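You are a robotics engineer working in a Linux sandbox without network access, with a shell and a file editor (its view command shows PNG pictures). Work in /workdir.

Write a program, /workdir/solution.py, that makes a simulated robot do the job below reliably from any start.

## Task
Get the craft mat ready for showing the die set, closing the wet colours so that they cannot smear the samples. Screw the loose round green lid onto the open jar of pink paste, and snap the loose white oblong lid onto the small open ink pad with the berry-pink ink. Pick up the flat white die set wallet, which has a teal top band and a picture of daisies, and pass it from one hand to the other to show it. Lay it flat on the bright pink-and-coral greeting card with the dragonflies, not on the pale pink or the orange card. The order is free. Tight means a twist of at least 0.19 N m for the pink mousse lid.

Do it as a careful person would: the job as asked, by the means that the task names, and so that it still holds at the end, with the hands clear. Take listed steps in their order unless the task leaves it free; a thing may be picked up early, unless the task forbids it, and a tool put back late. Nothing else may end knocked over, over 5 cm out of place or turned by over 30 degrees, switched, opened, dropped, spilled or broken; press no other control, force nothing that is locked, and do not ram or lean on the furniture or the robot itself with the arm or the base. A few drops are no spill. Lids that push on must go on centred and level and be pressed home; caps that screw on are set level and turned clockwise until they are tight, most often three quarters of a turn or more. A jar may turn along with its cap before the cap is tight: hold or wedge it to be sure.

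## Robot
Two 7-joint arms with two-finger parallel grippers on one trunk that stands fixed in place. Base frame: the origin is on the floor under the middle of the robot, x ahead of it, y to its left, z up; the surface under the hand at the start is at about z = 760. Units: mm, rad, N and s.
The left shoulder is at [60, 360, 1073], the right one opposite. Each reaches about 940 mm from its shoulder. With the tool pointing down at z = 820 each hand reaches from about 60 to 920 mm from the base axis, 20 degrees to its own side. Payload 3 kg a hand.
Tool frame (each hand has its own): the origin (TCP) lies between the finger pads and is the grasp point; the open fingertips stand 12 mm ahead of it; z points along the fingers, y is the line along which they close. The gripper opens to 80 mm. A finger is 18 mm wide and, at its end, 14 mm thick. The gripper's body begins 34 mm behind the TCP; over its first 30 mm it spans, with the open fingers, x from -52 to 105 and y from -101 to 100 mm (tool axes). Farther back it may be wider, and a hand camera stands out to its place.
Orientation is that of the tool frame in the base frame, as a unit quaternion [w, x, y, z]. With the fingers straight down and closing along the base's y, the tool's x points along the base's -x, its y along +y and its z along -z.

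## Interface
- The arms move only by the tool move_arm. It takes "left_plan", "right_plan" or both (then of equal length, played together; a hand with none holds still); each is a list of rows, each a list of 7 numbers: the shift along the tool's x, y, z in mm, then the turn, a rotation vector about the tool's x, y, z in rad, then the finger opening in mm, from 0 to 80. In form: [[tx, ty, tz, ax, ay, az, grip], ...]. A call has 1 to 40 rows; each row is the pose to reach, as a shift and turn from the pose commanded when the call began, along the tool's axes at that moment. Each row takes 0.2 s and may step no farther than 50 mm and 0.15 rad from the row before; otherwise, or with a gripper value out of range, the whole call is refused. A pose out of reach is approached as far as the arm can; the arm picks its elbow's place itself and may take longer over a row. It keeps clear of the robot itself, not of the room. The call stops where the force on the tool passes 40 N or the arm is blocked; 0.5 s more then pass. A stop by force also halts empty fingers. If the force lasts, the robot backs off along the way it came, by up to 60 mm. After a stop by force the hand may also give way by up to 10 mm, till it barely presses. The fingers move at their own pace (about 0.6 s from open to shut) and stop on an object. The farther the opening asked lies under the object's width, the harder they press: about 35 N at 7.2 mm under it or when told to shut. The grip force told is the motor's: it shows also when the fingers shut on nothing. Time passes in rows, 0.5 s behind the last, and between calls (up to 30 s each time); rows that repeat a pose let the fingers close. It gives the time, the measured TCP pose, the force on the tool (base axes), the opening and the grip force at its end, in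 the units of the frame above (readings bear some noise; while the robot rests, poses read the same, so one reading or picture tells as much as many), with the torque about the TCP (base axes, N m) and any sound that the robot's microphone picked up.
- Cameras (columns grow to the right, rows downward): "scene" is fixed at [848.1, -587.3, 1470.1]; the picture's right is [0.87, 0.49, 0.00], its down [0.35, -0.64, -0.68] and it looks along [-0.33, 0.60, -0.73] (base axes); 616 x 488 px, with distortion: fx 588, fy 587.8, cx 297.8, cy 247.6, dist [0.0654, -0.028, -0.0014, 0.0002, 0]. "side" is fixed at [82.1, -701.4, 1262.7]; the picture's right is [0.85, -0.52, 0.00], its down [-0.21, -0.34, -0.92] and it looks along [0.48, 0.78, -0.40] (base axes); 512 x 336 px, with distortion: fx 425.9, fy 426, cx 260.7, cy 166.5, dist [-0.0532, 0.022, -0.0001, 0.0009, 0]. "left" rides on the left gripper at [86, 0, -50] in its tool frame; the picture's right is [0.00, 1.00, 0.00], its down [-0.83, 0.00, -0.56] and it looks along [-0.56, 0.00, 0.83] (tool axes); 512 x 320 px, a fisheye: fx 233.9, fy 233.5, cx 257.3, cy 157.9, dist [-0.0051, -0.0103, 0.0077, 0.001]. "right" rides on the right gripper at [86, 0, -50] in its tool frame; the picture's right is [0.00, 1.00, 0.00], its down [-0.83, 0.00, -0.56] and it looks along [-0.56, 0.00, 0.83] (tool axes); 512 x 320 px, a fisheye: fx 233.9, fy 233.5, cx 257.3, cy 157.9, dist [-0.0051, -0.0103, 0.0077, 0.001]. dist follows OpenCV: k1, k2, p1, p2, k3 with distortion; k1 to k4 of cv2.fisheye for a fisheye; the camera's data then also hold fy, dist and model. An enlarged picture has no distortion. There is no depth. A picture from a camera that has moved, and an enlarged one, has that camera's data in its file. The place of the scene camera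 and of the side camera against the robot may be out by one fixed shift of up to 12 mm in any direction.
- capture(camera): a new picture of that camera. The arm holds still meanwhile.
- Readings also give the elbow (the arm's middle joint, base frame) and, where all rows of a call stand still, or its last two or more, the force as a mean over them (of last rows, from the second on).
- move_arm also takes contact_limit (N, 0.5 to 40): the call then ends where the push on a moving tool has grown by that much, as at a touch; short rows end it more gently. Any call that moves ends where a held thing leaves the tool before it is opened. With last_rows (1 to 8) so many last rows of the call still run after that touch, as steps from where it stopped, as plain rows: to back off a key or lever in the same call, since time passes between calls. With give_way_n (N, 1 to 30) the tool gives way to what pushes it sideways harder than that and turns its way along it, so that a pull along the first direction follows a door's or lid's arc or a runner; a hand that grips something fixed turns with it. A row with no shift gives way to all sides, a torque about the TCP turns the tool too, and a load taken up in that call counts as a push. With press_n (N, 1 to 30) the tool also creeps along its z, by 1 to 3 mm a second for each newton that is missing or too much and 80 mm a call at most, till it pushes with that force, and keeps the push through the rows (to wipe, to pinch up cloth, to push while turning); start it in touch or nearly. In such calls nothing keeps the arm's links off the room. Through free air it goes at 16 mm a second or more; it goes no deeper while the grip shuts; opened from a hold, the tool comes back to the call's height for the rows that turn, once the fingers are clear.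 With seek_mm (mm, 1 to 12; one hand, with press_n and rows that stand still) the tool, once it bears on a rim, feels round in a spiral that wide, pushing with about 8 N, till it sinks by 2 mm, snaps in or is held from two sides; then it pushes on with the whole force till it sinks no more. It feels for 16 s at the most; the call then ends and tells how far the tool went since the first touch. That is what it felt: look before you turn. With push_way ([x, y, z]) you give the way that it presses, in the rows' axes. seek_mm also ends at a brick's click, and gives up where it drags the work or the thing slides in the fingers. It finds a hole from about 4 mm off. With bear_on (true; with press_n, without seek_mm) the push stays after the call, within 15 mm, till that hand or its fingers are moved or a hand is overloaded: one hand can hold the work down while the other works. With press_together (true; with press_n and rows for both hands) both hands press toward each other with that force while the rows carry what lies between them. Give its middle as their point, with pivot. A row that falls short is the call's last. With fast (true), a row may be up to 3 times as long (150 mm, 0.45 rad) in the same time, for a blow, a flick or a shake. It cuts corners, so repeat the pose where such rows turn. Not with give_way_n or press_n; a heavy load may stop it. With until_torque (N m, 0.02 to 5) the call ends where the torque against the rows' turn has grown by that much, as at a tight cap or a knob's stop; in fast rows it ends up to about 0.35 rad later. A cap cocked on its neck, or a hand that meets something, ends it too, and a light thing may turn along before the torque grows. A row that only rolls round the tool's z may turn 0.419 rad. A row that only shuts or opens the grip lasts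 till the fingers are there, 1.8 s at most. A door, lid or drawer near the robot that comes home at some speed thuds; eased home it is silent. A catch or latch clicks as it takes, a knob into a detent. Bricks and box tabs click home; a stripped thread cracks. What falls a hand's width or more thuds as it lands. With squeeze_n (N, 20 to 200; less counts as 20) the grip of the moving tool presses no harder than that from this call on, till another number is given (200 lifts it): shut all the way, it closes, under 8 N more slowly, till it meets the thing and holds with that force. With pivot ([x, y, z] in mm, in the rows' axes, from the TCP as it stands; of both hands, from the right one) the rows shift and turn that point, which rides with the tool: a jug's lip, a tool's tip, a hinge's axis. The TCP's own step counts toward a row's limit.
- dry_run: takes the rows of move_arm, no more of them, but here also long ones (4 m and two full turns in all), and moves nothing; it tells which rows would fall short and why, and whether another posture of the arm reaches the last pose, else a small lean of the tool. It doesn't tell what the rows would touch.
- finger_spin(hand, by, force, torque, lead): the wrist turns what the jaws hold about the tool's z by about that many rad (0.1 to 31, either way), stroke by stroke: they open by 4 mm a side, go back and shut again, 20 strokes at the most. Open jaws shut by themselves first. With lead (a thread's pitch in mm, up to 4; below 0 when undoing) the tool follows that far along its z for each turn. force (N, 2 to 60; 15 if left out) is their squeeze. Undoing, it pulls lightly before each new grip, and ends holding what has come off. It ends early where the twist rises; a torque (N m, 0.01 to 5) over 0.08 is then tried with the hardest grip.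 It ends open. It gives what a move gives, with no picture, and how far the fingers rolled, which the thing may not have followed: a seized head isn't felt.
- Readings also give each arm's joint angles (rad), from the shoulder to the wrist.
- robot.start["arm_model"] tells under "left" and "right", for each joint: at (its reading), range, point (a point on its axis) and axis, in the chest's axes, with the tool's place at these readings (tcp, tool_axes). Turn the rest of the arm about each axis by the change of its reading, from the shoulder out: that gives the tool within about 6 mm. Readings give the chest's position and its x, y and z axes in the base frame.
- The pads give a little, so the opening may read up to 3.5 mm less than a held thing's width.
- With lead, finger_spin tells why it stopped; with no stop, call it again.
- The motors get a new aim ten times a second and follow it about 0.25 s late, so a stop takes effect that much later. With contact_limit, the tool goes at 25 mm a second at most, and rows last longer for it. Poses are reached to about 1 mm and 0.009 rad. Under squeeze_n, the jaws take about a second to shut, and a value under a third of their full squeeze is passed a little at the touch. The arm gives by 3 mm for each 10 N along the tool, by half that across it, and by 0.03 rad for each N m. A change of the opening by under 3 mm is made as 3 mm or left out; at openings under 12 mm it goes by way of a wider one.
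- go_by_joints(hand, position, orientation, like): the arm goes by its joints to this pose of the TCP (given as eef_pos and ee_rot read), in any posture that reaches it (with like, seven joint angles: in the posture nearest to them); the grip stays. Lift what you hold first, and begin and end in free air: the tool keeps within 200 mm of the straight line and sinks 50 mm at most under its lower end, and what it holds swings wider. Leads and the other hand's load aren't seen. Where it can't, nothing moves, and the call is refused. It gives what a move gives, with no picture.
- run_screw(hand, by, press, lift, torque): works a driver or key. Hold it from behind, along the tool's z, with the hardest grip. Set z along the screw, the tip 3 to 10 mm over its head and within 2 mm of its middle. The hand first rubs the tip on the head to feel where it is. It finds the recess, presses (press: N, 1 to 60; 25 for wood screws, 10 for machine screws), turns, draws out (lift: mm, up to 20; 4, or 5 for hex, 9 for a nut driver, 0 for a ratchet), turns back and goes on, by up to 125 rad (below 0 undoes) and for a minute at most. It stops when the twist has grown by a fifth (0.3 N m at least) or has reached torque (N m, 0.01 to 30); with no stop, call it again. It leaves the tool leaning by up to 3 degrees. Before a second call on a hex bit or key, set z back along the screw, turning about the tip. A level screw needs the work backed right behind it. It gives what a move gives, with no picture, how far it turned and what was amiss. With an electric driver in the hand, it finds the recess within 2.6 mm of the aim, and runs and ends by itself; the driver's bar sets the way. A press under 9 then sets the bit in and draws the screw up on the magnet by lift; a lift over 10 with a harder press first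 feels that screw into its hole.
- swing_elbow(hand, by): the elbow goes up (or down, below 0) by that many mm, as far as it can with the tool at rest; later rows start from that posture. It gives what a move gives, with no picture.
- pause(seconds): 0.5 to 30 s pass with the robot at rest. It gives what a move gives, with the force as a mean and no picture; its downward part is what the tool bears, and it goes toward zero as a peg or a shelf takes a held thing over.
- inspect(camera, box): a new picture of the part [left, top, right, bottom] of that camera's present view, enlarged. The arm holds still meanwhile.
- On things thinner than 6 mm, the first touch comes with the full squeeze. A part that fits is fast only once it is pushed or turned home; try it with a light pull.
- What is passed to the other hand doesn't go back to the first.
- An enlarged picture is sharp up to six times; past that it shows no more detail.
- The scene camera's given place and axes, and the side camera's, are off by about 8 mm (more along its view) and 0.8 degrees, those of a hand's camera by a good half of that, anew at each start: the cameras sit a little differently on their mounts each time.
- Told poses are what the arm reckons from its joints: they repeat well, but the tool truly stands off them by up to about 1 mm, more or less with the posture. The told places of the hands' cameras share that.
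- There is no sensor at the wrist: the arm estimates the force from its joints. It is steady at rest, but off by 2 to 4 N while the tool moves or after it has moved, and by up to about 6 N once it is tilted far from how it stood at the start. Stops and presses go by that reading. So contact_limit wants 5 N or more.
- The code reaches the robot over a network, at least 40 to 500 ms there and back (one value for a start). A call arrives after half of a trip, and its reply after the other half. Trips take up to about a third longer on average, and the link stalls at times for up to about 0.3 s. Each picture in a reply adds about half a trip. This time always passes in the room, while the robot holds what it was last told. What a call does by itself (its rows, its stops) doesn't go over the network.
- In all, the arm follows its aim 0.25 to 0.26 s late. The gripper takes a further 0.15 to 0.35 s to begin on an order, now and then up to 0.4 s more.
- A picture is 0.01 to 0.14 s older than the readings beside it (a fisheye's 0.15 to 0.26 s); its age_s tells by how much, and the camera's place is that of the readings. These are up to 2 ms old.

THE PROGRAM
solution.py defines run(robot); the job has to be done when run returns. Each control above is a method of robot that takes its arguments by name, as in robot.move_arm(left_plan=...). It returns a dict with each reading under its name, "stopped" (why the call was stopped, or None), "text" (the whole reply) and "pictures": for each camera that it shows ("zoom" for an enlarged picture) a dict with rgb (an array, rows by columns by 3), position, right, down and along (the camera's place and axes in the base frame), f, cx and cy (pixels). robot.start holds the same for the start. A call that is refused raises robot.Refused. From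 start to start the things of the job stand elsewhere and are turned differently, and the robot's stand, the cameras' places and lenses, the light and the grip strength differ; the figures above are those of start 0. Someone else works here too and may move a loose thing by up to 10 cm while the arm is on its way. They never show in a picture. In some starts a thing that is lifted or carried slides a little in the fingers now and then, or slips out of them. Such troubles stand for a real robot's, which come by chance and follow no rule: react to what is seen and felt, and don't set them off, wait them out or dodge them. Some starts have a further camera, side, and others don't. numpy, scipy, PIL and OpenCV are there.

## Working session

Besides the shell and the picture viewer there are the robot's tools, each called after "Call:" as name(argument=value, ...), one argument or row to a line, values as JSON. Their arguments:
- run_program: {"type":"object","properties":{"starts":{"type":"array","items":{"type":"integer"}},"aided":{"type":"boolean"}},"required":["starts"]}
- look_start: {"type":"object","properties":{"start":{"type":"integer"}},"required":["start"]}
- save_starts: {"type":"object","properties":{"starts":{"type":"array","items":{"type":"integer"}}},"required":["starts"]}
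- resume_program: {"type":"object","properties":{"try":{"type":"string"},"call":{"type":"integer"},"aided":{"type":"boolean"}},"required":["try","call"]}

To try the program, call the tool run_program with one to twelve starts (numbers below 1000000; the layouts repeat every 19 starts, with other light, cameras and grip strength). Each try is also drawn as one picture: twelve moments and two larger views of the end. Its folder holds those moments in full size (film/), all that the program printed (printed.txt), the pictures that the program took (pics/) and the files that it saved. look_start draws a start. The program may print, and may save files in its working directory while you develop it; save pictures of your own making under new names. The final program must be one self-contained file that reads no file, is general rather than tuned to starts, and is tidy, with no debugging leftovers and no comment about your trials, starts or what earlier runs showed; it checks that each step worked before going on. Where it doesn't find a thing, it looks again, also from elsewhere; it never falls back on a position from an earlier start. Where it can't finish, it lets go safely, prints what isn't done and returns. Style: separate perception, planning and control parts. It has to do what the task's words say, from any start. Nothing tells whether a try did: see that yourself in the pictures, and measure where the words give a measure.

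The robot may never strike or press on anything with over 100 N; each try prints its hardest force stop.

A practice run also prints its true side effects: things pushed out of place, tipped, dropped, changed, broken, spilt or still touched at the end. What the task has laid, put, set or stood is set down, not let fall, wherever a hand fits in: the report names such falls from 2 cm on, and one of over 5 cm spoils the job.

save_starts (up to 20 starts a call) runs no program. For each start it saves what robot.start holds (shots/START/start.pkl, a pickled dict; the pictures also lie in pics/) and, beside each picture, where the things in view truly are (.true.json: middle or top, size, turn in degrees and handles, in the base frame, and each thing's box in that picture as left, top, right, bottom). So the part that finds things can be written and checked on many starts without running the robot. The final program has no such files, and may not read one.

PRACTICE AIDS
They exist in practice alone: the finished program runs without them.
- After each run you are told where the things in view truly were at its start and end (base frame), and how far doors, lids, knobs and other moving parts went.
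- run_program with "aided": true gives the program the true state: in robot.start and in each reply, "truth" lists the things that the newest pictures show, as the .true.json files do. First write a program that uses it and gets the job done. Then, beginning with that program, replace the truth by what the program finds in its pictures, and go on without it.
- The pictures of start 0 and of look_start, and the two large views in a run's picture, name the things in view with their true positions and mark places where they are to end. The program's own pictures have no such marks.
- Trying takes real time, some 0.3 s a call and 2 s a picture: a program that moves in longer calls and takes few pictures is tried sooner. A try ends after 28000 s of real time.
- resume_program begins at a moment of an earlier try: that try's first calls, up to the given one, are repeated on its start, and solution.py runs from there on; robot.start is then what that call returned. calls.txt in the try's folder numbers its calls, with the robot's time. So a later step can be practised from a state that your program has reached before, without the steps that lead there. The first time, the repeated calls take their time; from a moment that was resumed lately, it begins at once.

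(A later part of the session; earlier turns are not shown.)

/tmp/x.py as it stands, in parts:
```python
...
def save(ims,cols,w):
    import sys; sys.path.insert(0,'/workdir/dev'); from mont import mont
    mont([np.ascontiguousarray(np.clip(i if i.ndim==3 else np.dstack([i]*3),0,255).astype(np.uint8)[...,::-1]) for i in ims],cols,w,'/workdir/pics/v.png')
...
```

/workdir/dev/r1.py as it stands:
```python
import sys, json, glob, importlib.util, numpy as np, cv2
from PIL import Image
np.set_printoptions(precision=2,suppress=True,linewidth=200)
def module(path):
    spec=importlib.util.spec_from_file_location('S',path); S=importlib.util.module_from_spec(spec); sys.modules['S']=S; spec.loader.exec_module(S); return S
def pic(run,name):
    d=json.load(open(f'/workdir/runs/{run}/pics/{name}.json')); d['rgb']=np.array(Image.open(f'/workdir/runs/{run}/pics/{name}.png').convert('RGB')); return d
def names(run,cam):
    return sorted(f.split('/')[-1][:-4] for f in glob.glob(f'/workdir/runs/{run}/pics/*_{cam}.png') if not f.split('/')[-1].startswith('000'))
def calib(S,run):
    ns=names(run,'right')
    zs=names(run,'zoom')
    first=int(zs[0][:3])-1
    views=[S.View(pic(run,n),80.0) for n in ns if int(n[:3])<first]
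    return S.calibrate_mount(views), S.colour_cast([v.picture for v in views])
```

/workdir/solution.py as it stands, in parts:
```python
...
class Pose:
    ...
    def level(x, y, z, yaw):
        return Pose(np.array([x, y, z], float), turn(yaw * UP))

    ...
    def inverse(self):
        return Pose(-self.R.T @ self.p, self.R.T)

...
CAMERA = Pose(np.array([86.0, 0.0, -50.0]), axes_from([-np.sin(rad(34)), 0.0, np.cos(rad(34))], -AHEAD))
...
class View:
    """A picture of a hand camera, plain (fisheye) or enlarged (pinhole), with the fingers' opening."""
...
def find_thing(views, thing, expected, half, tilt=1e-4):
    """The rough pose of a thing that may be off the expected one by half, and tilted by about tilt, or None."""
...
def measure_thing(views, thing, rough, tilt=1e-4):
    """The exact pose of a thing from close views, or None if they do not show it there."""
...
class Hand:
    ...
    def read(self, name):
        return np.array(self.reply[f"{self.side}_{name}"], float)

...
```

```bash
cd /workdir; for d in runs/031_* runs/032_*; do echo "$d printed=$(wc -c < $d/printed.txt) recoveries: $(awk '$4=="pause"&&p=="pause"{printf "%s ",$1}{p=$4}' $d/calls.txt) | strokes $(grep -c pause $d/calls.txt) captures $(grep -c capture $d/calls.txt) inspects $(grep -c inspect $d/calls.txt) joints $(grep -c joints $d/calls.txt) $(cmp -s $d/solution.py solution.py && echo samefile)"; done
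cat > /tmp/t.py <<'E'
exec(open('/workdir/dev/r1.py').read())
S=module('/workdir/solution.py')
runs=sorted(d.split('/')[-1] for d in glob.glob('/workdir/runs/03[12]_*'))
def lid_in(v,z,th,guess):
    rough=S.find_thing([v],th,guess,40,0.05)
    return rough and S.measure_thing([z],th,rough,0.05)
for run in runs:
    mount,cast=calib(S,run); ns=names(run,'right'); out={t:[] for t in S.LIDS}
    for zn in names(run,'zoom'):
        v=S.View(pic(run,f'{int(zn[:3])-1:03d}_right'),80.,mount,cast); z=S.View(pic(run,zn),80.,mount,cast)
        tcp=v.told@S.CAMERA.inverse()
        for th,zz in ((S.PAD_LID,785),(S.JAR_LID,807)):
            if abs(tcp.p[2]-50-zz)<4:
                p=lid_in(v,z,th,S.Pose.level(*tcp.p[:2],zz,0))
                if p: out[th].append((zn[:3],p))
    g=[p for n,p in out[S.JAR_LID]]; w=[p for n,p in out[S.PAD_LID]]
    print(run,'white',[(round(p.p[2],1),round(np.degrees(p.tilt),1)) for p in w][-2:],'green z',np.array([p.p[2]-g[0].p[2] for p in g]).round(1),'tilt',round(np.degrees(g[-1].tilt),1),'turns',np.array([(np.degrees(a.yaw-b.yaw)+30)%180-30 for a,b in zip(g,g[1:])]).round())
ims=[cv2.resize(np.array(Image.open(glob.glob(f'runs/{r}/film/11_*')[0]).convert('RGB')),(560,350)) for r in runs[1:]]
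for im,r in zip(ims,runs[1:]): cv2.putText(im,r[-3:],(5,340),0,0.8,(255,255,0),2)
Image.fromarray(np.vstack([np.hstack(ims[i:i+3]) for i in range(0,12,3)])).save('/tmp/v.png')
E
python3 -B /tmp/t.py | sed 's/np.float64//g'
```

```text
runs/031_start461 printed=0 recoveries:  | strokes 9 captures 38 inspects 18 joints 28 samefile
runs/032_start494 printed=0 recoveries:  | strokes 9 captures 38 inspects 18 joints 28 samefile
runs/032_start495 printed=0 recoveries:  | strokes 8 captures 37 inspects 17 joints 28 samefile
runs/032_start496 printed=0 recoveries:  | strokes 9 captures 38 inspects 18 joints 28 samefile
runs/032_start497 printed=0 recoveries:  | strokes 9 captures 38 inspects 18 joints 28 samefile
runs/032_start498 printed=0 recoveries:  | strokes 9 captures 38 inspects 18 joints 28 samefile
runs/032_start500 printed=0 recoveries:  | strokes 9 captures 38 inspects 18 joints 28 samefile
runs/032_start501 printed=0 recoveries:  | strokes 9 captures 38 inspects 18 joints 28 samefile
runs/032_start503 printed=0 recoveries:  | strokes 8 captures 37 inspects 17 joints 28 samefile
runs/032_start504 printed=0 recoveries:  | strokes 9 captures 38 inspects 18 joints 28 samefile
runs/032_start507 printed=0 recoveries:  | strokes 9 captures 38 inspects 18 joints 28 samefile
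runs/032_start508 printed=0 recoveries:  | strokes 11 captures 40 inspects 20 joints 28 samefile
runs/032_start511 printed=0 recoveries:  | strokes 9 captures 38 inspects 18 joints 28 samefileTraceback (most recent call last):
  File "/tmp/t.py", line 10, in <module>
    v=S.View(pic(run,f'{int(zn[:3])-1:03d}_right'),80.,mount,cast); z=S.View(pic(run,zn),80.,mount,cast)
             ~~~^^^^^^^^^^^^^^^^^^^^^^^^^^^^^^^^^^
  File "<string>", line 7, in pic
FileNotFoundError: [Errno 2] No such file or directory: '/workdir/runs/031_start461/pics/146_right.json'
```

View /tmp/v.png

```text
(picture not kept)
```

```bash
cd /workdir; ls runs/032_start508/pics/*.png | xargs -n1 basename | tr '\n' ' '; echo; cat > /tmp/t.py <<'E'
exec(open('/workdir/dev/r1.py').read())
S=module('/workdir/solution.py')
runs=sorted(d.split('/')[-1] for d in glob.glob('/workdir/runs/03[12]_*'))
for run in runs:
    mount,cast=calib(S,run); out={t:[] for t in S.LIDS}
    for zn in names(run,'zoom'):
        z=S.View(pic(run,zn),80.,mount,cast)
        tcp=z.told@S.CAMERA.inverse()
        for th,zz in ((S.PAD_LID,785),(S.JAR_LID,807)):
            if abs(tcp.p[2]-50-zz)<4:
                rough=S.find_thing([z],th,S.Pose.level(*tcp.p[:2],zz,0),30,0.05)
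                p=rough and S.measure_thing([z],th,rough,0.05)
                if p: out[th].append((zn[:3],p))
    g=[p for n,p in out[S.JAR_LID]]; w=[p for n,p in out[S.PAD_LID]]
    print(run,'white',[(round(p.p[2],1),round(np.degrees(p.tilt),1)) for p in w][-2:],'green z',np.array([p.p[2]-g[0].p[2] for p in g]).round(1),'tilt',round(np.degrees(g[-1].tilt),1),'turns',np.array([(np.degrees(a.yaw-b.yaw)+30)%180-30 for a,b in zip(g,g[1:])]).round())
ims=[cv2.resize(np.array(Image.open(glob.glob(f'runs/{r}/film/11_*')[0]).convert('RGB')),(560,350)) for r in runs[1:]]
for im,r in zip(ims,runs[1:]): cv2.putText(im,r[-3:],(5,340),0,0.8,(255,255,0),2)
Image.fromarray(np.vstack([np.hstack(ims[i:i+3]) for i in range(0,12,3)])).save('/tmp/ends.png')
E
python3 -B /tmp/t.py | sed 's/np.float64//g'
```

```text
000_left.png 000_right.png 000_scene.png 000_side.png 003_left.png 006_left.png 008_left.png 011_left.png 013_left.png 017_right.png 019_right.png 022_right.png 024_right.png 026_right.png 029_right.png 034_right.png 035_zoom.png 045_right.png 046_zoom.png 047_right.png 048_zoom.png 061_right.png 062_zoom.png 068_right.png 069_zoom.png 079_right.png 080_zoom.png 081_right.png 082_zoom.png 091_right.png 092_zoom.png 094_right.png 095_zoom.png 112_right.png 113_zoom.png 129_right.png 130_zoom.png 144_right.png 145_zoom.png 160_right.png 161_zoom.png 175_right.png 176_zoom.png 190_right.png 191_zoom.png 205_right.png 206_zoom.png 221_right.png 222_zoom.png 238_right.png 239_zoom.png 252_right.png 253_zoom.png 266_right.png 267_zoom.png 272_left.png 274_left.png 282_left.png 284_left.png 294_right.png 296_right.png 299_left.png 308_left.png 310_left.png 
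031_start461 white [((784.1), (0.2))] green z [ 0.   0.1 -0.6 -0.7 -1.2 -1.9 -2.3 -2.3 -2.9 -3.1 -3.1] tilt 0.3 turns [-0. 50. 50. 50. 50. 49. 50. 50. 49. 12.]
032_start494 white [((784.6), (0.3))] green z [ 0.  -0.1 -0.5 -0.8 -1.3 -1.7 -2.5 -2.4 -2.9 -3.1 -3.1] tilt 0.2 turns [ 0. 50. 50. 50. 49. 50. 50. 49. 12. 13.]
032_start495 white [((783.4), (0.1))] green z [ 0.  -0.3 -0.7 -1.2 -1.3 -2.  -2.5 -2.6 -3.  -3.2] tilt 0.4 turns [-0. 50. 50. 50. 50. 50. 50. 50. 50.]
032_start496 white [((784.3), (0.5))] green z [ 0.  -0.1 -0.7 -1.  -1.  -1.9 -2.2 -2.4 -2.9 -3.  -3. ] tilt 0.2 turns [ 0. 50. 50. 50. 50. 50. 50. 50. 12. 12.]
032_start497 white [((783.9), (0.1))] green z [ 0.  -0.  -0.6 -1.  -1.3 -2.  -2.1 -2.5 -2.7 -3.2 -3.4] tilt 0.2 turns [-0. 50. 50. 50. 50. 50. 50. 49. 49. 12.]
032_start498 white [((784.2), (0.2))] green z [ 0.   0.3 -0.5 -0.9 -1.1 -1.5 -2.1 -2.5 -2.8 -3.  -3. ] tilt 0.3 turns [ 0. 50. 50. 50. 49. 50. 50. 49. 49. 12.]
032_start500 white [((784.0), (0.2))] green z [ 0.  -0.1 -0.6 -0.4 -0.8 -1.4 -2.3 -2.9 -3.  -3.2 -3.1] tilt 0.3 turns [ 0. 50. 50. 50. 50. 50. 50. 49. 49. 12.]
032_start501 white [((784.6), (0.1))] green z [ 0.  -0.2 -0.9 -0.9 -1.3 -1.9 -2.3 -2.5 -3.  -3.5 -3.4] tilt 0.2 turns [ 0. 50. 50. 50. 49. 50. 50. 50. 50. 12.]
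032_start503 white [((783.9), (0.2))] green z [ 0.  -0.  -0.5 -0.7 -1.  -1.6 -2.1 -2.3 -2.7 -2.9] tilt 0.4 turns [ 0. 50. 49. 49. 50. 50. 50. 50. 12.]
032_start504 white [((784.1), (0.2))] green z [ 0.  -0.1 -0.7 -0.9 -1.2 -1.9 -2.4 -2.2 -2.9 -3.1 -3.1] tilt 0.3 turns [ 0. 50. 50. 50. 50. 50. 50. 49. 49. 12.]
032_start507 white [((784.8), (0.2))] green z [ 0.  -0.3 -0.9 -1.1 -1.4 -2.  -2.3 -2.8 -3.  -3.1 -2.8] tilt 0.2 turns [ 0. 50. 50. 50. 50. 49. 49. 49. 12. 12.]
032_start508 white [((784.9), (0.2))] green z [ 0.   0.1 -0.5 -1.  -1.2 -1.5 -2.  -2.4 -2.7 -2.8 -3.1 -2.8 -3. ] tilt 0.3 turns [ 0. 50. 50. 49. 49. 50. 50. 50. 49. 49. 12. 12.]
032_start511 white [((783.8), (0.2))] green z [ 0.   0.1 -0.4 -0.9 -1.  -1.7 -2.2 -2.4 -2.7 -3.1 -2.9] tilt 0.2 turns [ 0. 50. 50. 50. 50. 50. 50. 50. 12. 12.]
```

View /tmp/ends.png

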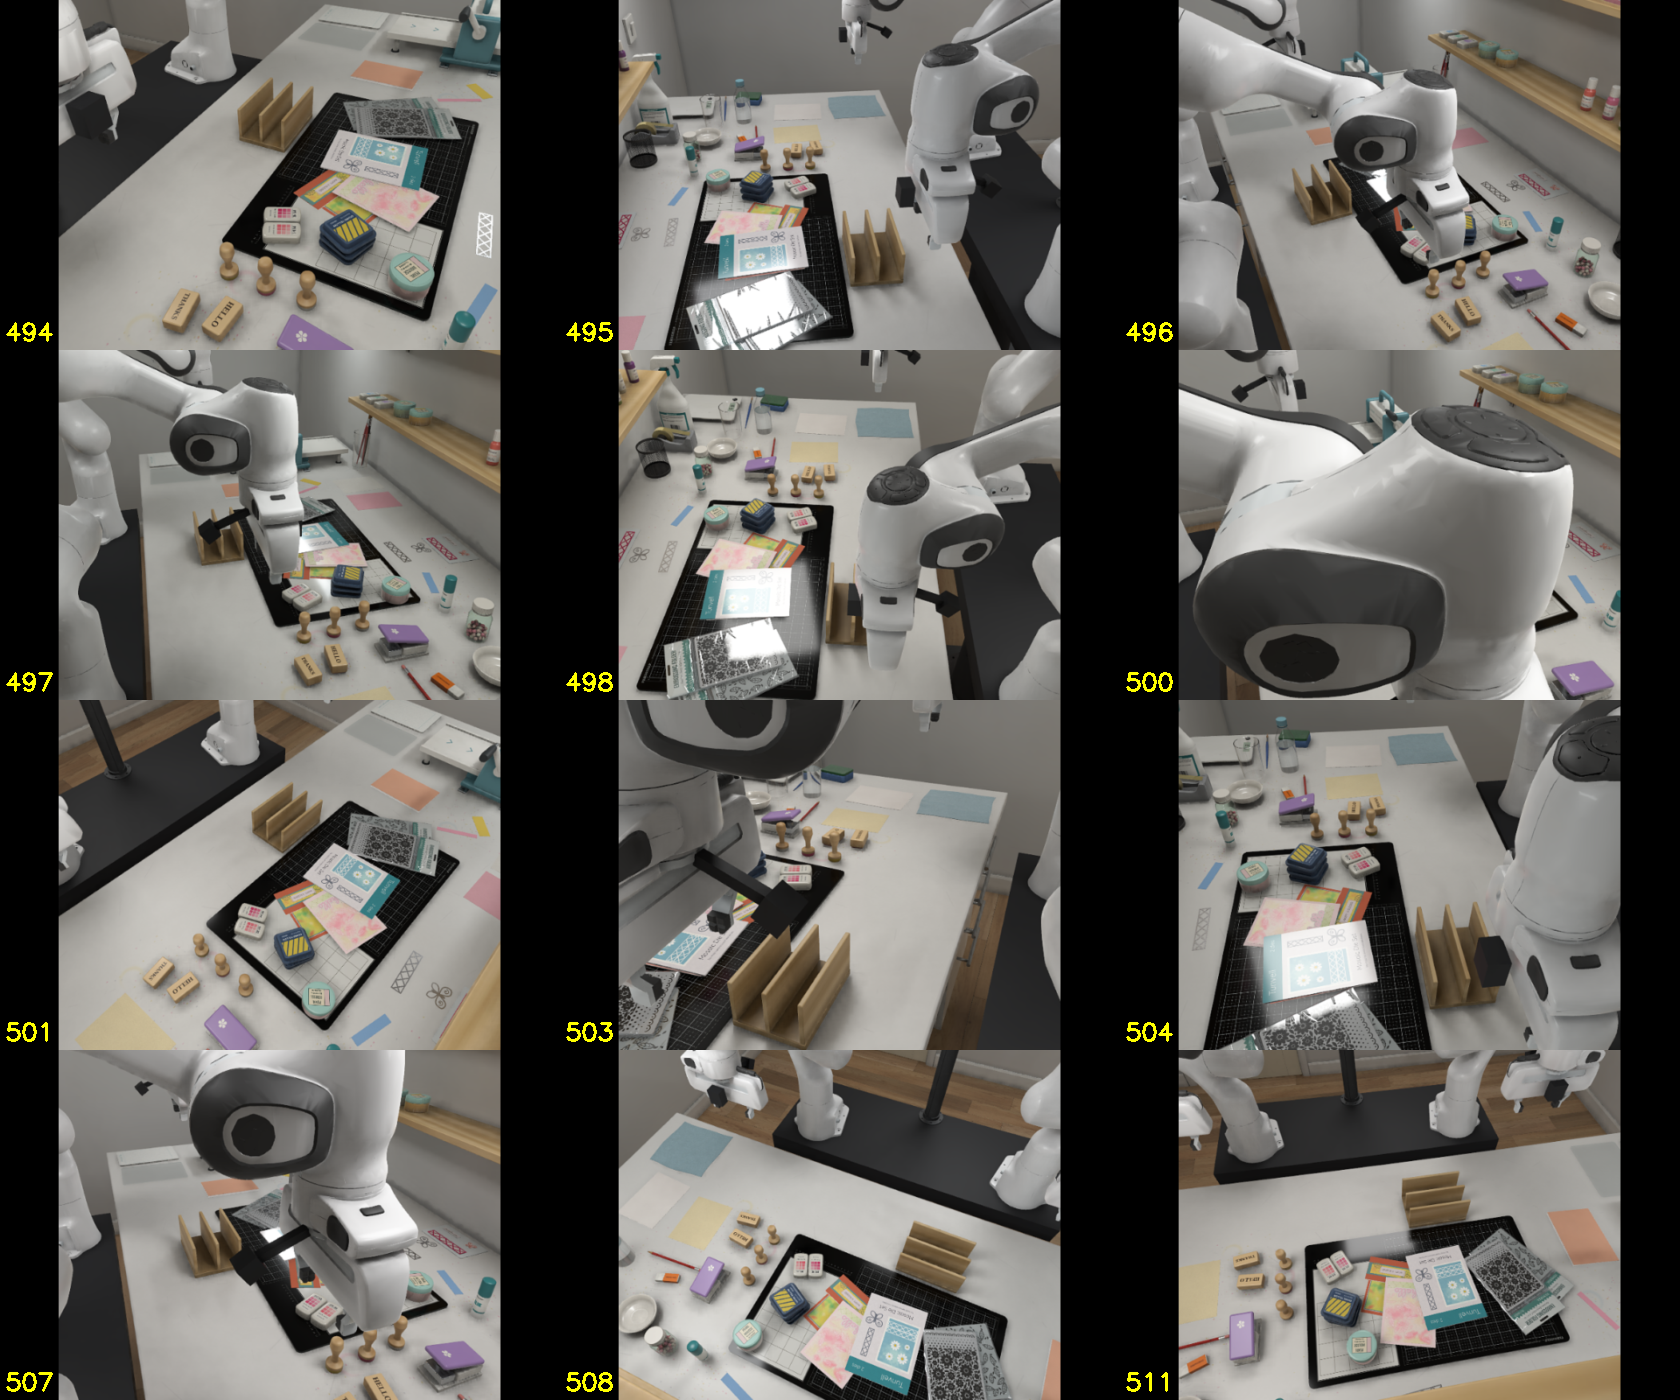

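```bash
cd /workdir; cat > /tmp/t.py <<'E'
exec(open('/workdir/dev/r1.py').read())
S=module('/workdir/solution.py')
runs=sorted(d.split('/')[-1] for d in glob.glob('/workdir/runs/03[12]_*'))
for run in runs:
    mount,cast=calib(S,run); zs=names(run,'zoom'); s=run
    for k,th in ((2,S.PAD_LID),(6,S.JAR_LID)):
        z=S.View(pic(run,zs[k]),67.,mount,cast); tcp=z.told@S.CAMERA.inverse()
        rough=S.find_thing([z],th,S.Pose.level(*tcp.p-4*S.UP,0),20,0.1); p=rough and S.measure_thing([z],th,rough,0.1)
        s+=f' | held {th.name} {p.p-tcp.p} tilt {np.degrees(p.tilt):.1f}' if p else ' | ?'
    if run.endswith('501'):
        for k,th,zz in ((1,S.INK_PAD,778),(3,S.PAD_LID,785)):
            z=S.View(pic(run,zs[k]),67.,mount,cast)
            p=S.measure_thing([z],th,S.find_thing([z],th,S.Pose.level(587,-107,zz,0),30,1e-4)); s+=f'\n      {zs[k]} {th.name} {p.p}'
    print(s)
ims=[]
for r in ('496','500','503','507'):
    run='032_start'+r; zs=names(run,'zoom')
    row=np.hstack([cv2.resize(pic(run,zs[3])['rgb'],(260,260)),cv2.resize(pic(run,zs[-1])['rgb'],(260,260)),cv2.resize(pic(run,names(run,'left')[-1])['rgb'],(416,260))])
    cv2.putText(row,r,(5,250),0,0.8,(255,255,0),2); ims.append(row)
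Image.fromarray(np.vstack(ims)).save('/tmp/hidden.png')
E
python3 -B /tmp/t.py; grep -nE "open\(|pickle|truth|DEV|log\(" solution.py; cmp solution.py /tmp/final_v7.py && echo unchanged
```

```text
031_start461 | held white lid [-0.39 -0.45 -1.38] tilt 0.6 | held green lid [ 0.25 -0.68 -1.76] tilt 0.2
032_start494 | held white lid [-0.77  0.3  -1.06] tilt 0.3 | held green lid [ 0.99 -0.41 -1.79] tilt 0.2
032_start495 | held white lid [-0.65 -0.08 -0.7 ] tilt 0.4 | held green lid [-0.01 -0.86 -2.18] tilt 0.2
032_start496 | held white lid [-0.42 -0.41 -1.52] tilt 0.6 | held green lid [ 0.09 -0.73 -2.67] tilt 0.2
032_start497 | held white lid [-0.42 -0.52 -1.61] tilt 0.2 | held green lid [ 0.03 -0.92 -2.54] tilt 0.3
032_start498 | held white lid [-0.59 -0.29 -0.67] tilt 0.3 | held green lid [ 0.95 -0.43 -1.98] tilt 0.1
032_start500 | held white lid [-0.79  0.4  -1.13] tilt 0.3 | held green lid [ 1.07 -0.23 -2.57] tilt 0.1
032_start501 | held white lid [-0.5  -0.31 -9.09] tilt 0.5 | held green lid [ 0.13 -0.97 -2.03] tilt 0.3
      046_zoom open ink pad [ 589.51 -107.37  779.37]
      062_zoom white lid [ 582.92 -108.89  784.63]
032_start503 | held white lid [-1.04  0.76 -1.34] tilt 0.3 | held green lid [ 1.01 -0.42 -2.22] tilt 0.2
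032_start504 | held white lid [-0.59 -0.09 -1.02] tilt 0.9 | held green lid [ 0.58 -0.56 -2.01] tilt 0.3
032_start507 | held white lid [-0.45 -0.34 -1.44] tilt 0.2 | held green lid [ 0.99 -0.34 -1.99] tilt 0.1
032_start508 | held white lid [-0.56 -0.1  -1.25] tilt 0.2 | held green lid [ 0.76 -0.48 -1.85] tilt 0.3
032_start511 | held white lid [-0.29 -1.02 -1.23] tilt 0.6 | held green lid [ 0.41 -0.73 -2.27] tilt 0.4
537:        images = [cv2.GaussianBlur(np.log(view.rgb + 20), None, 1.0) for view in views]
unchanged
```

View /tmp/hidden.png

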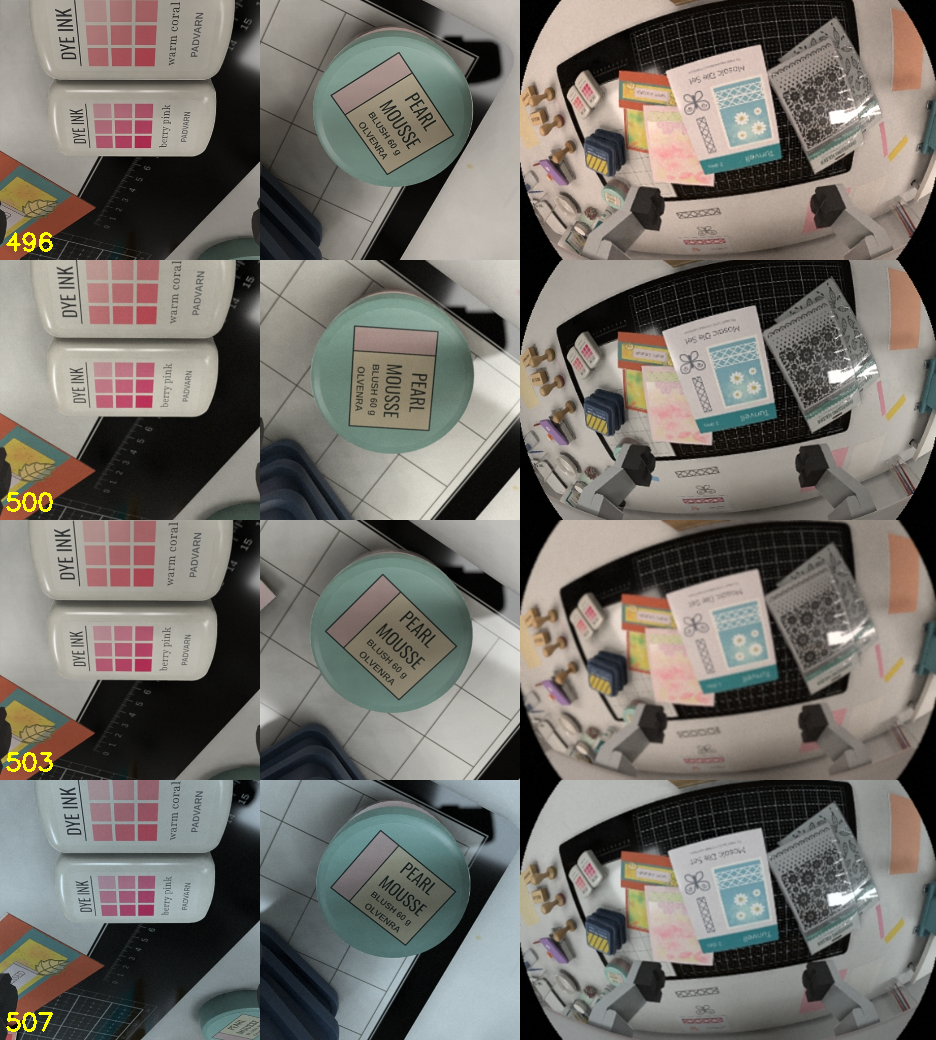

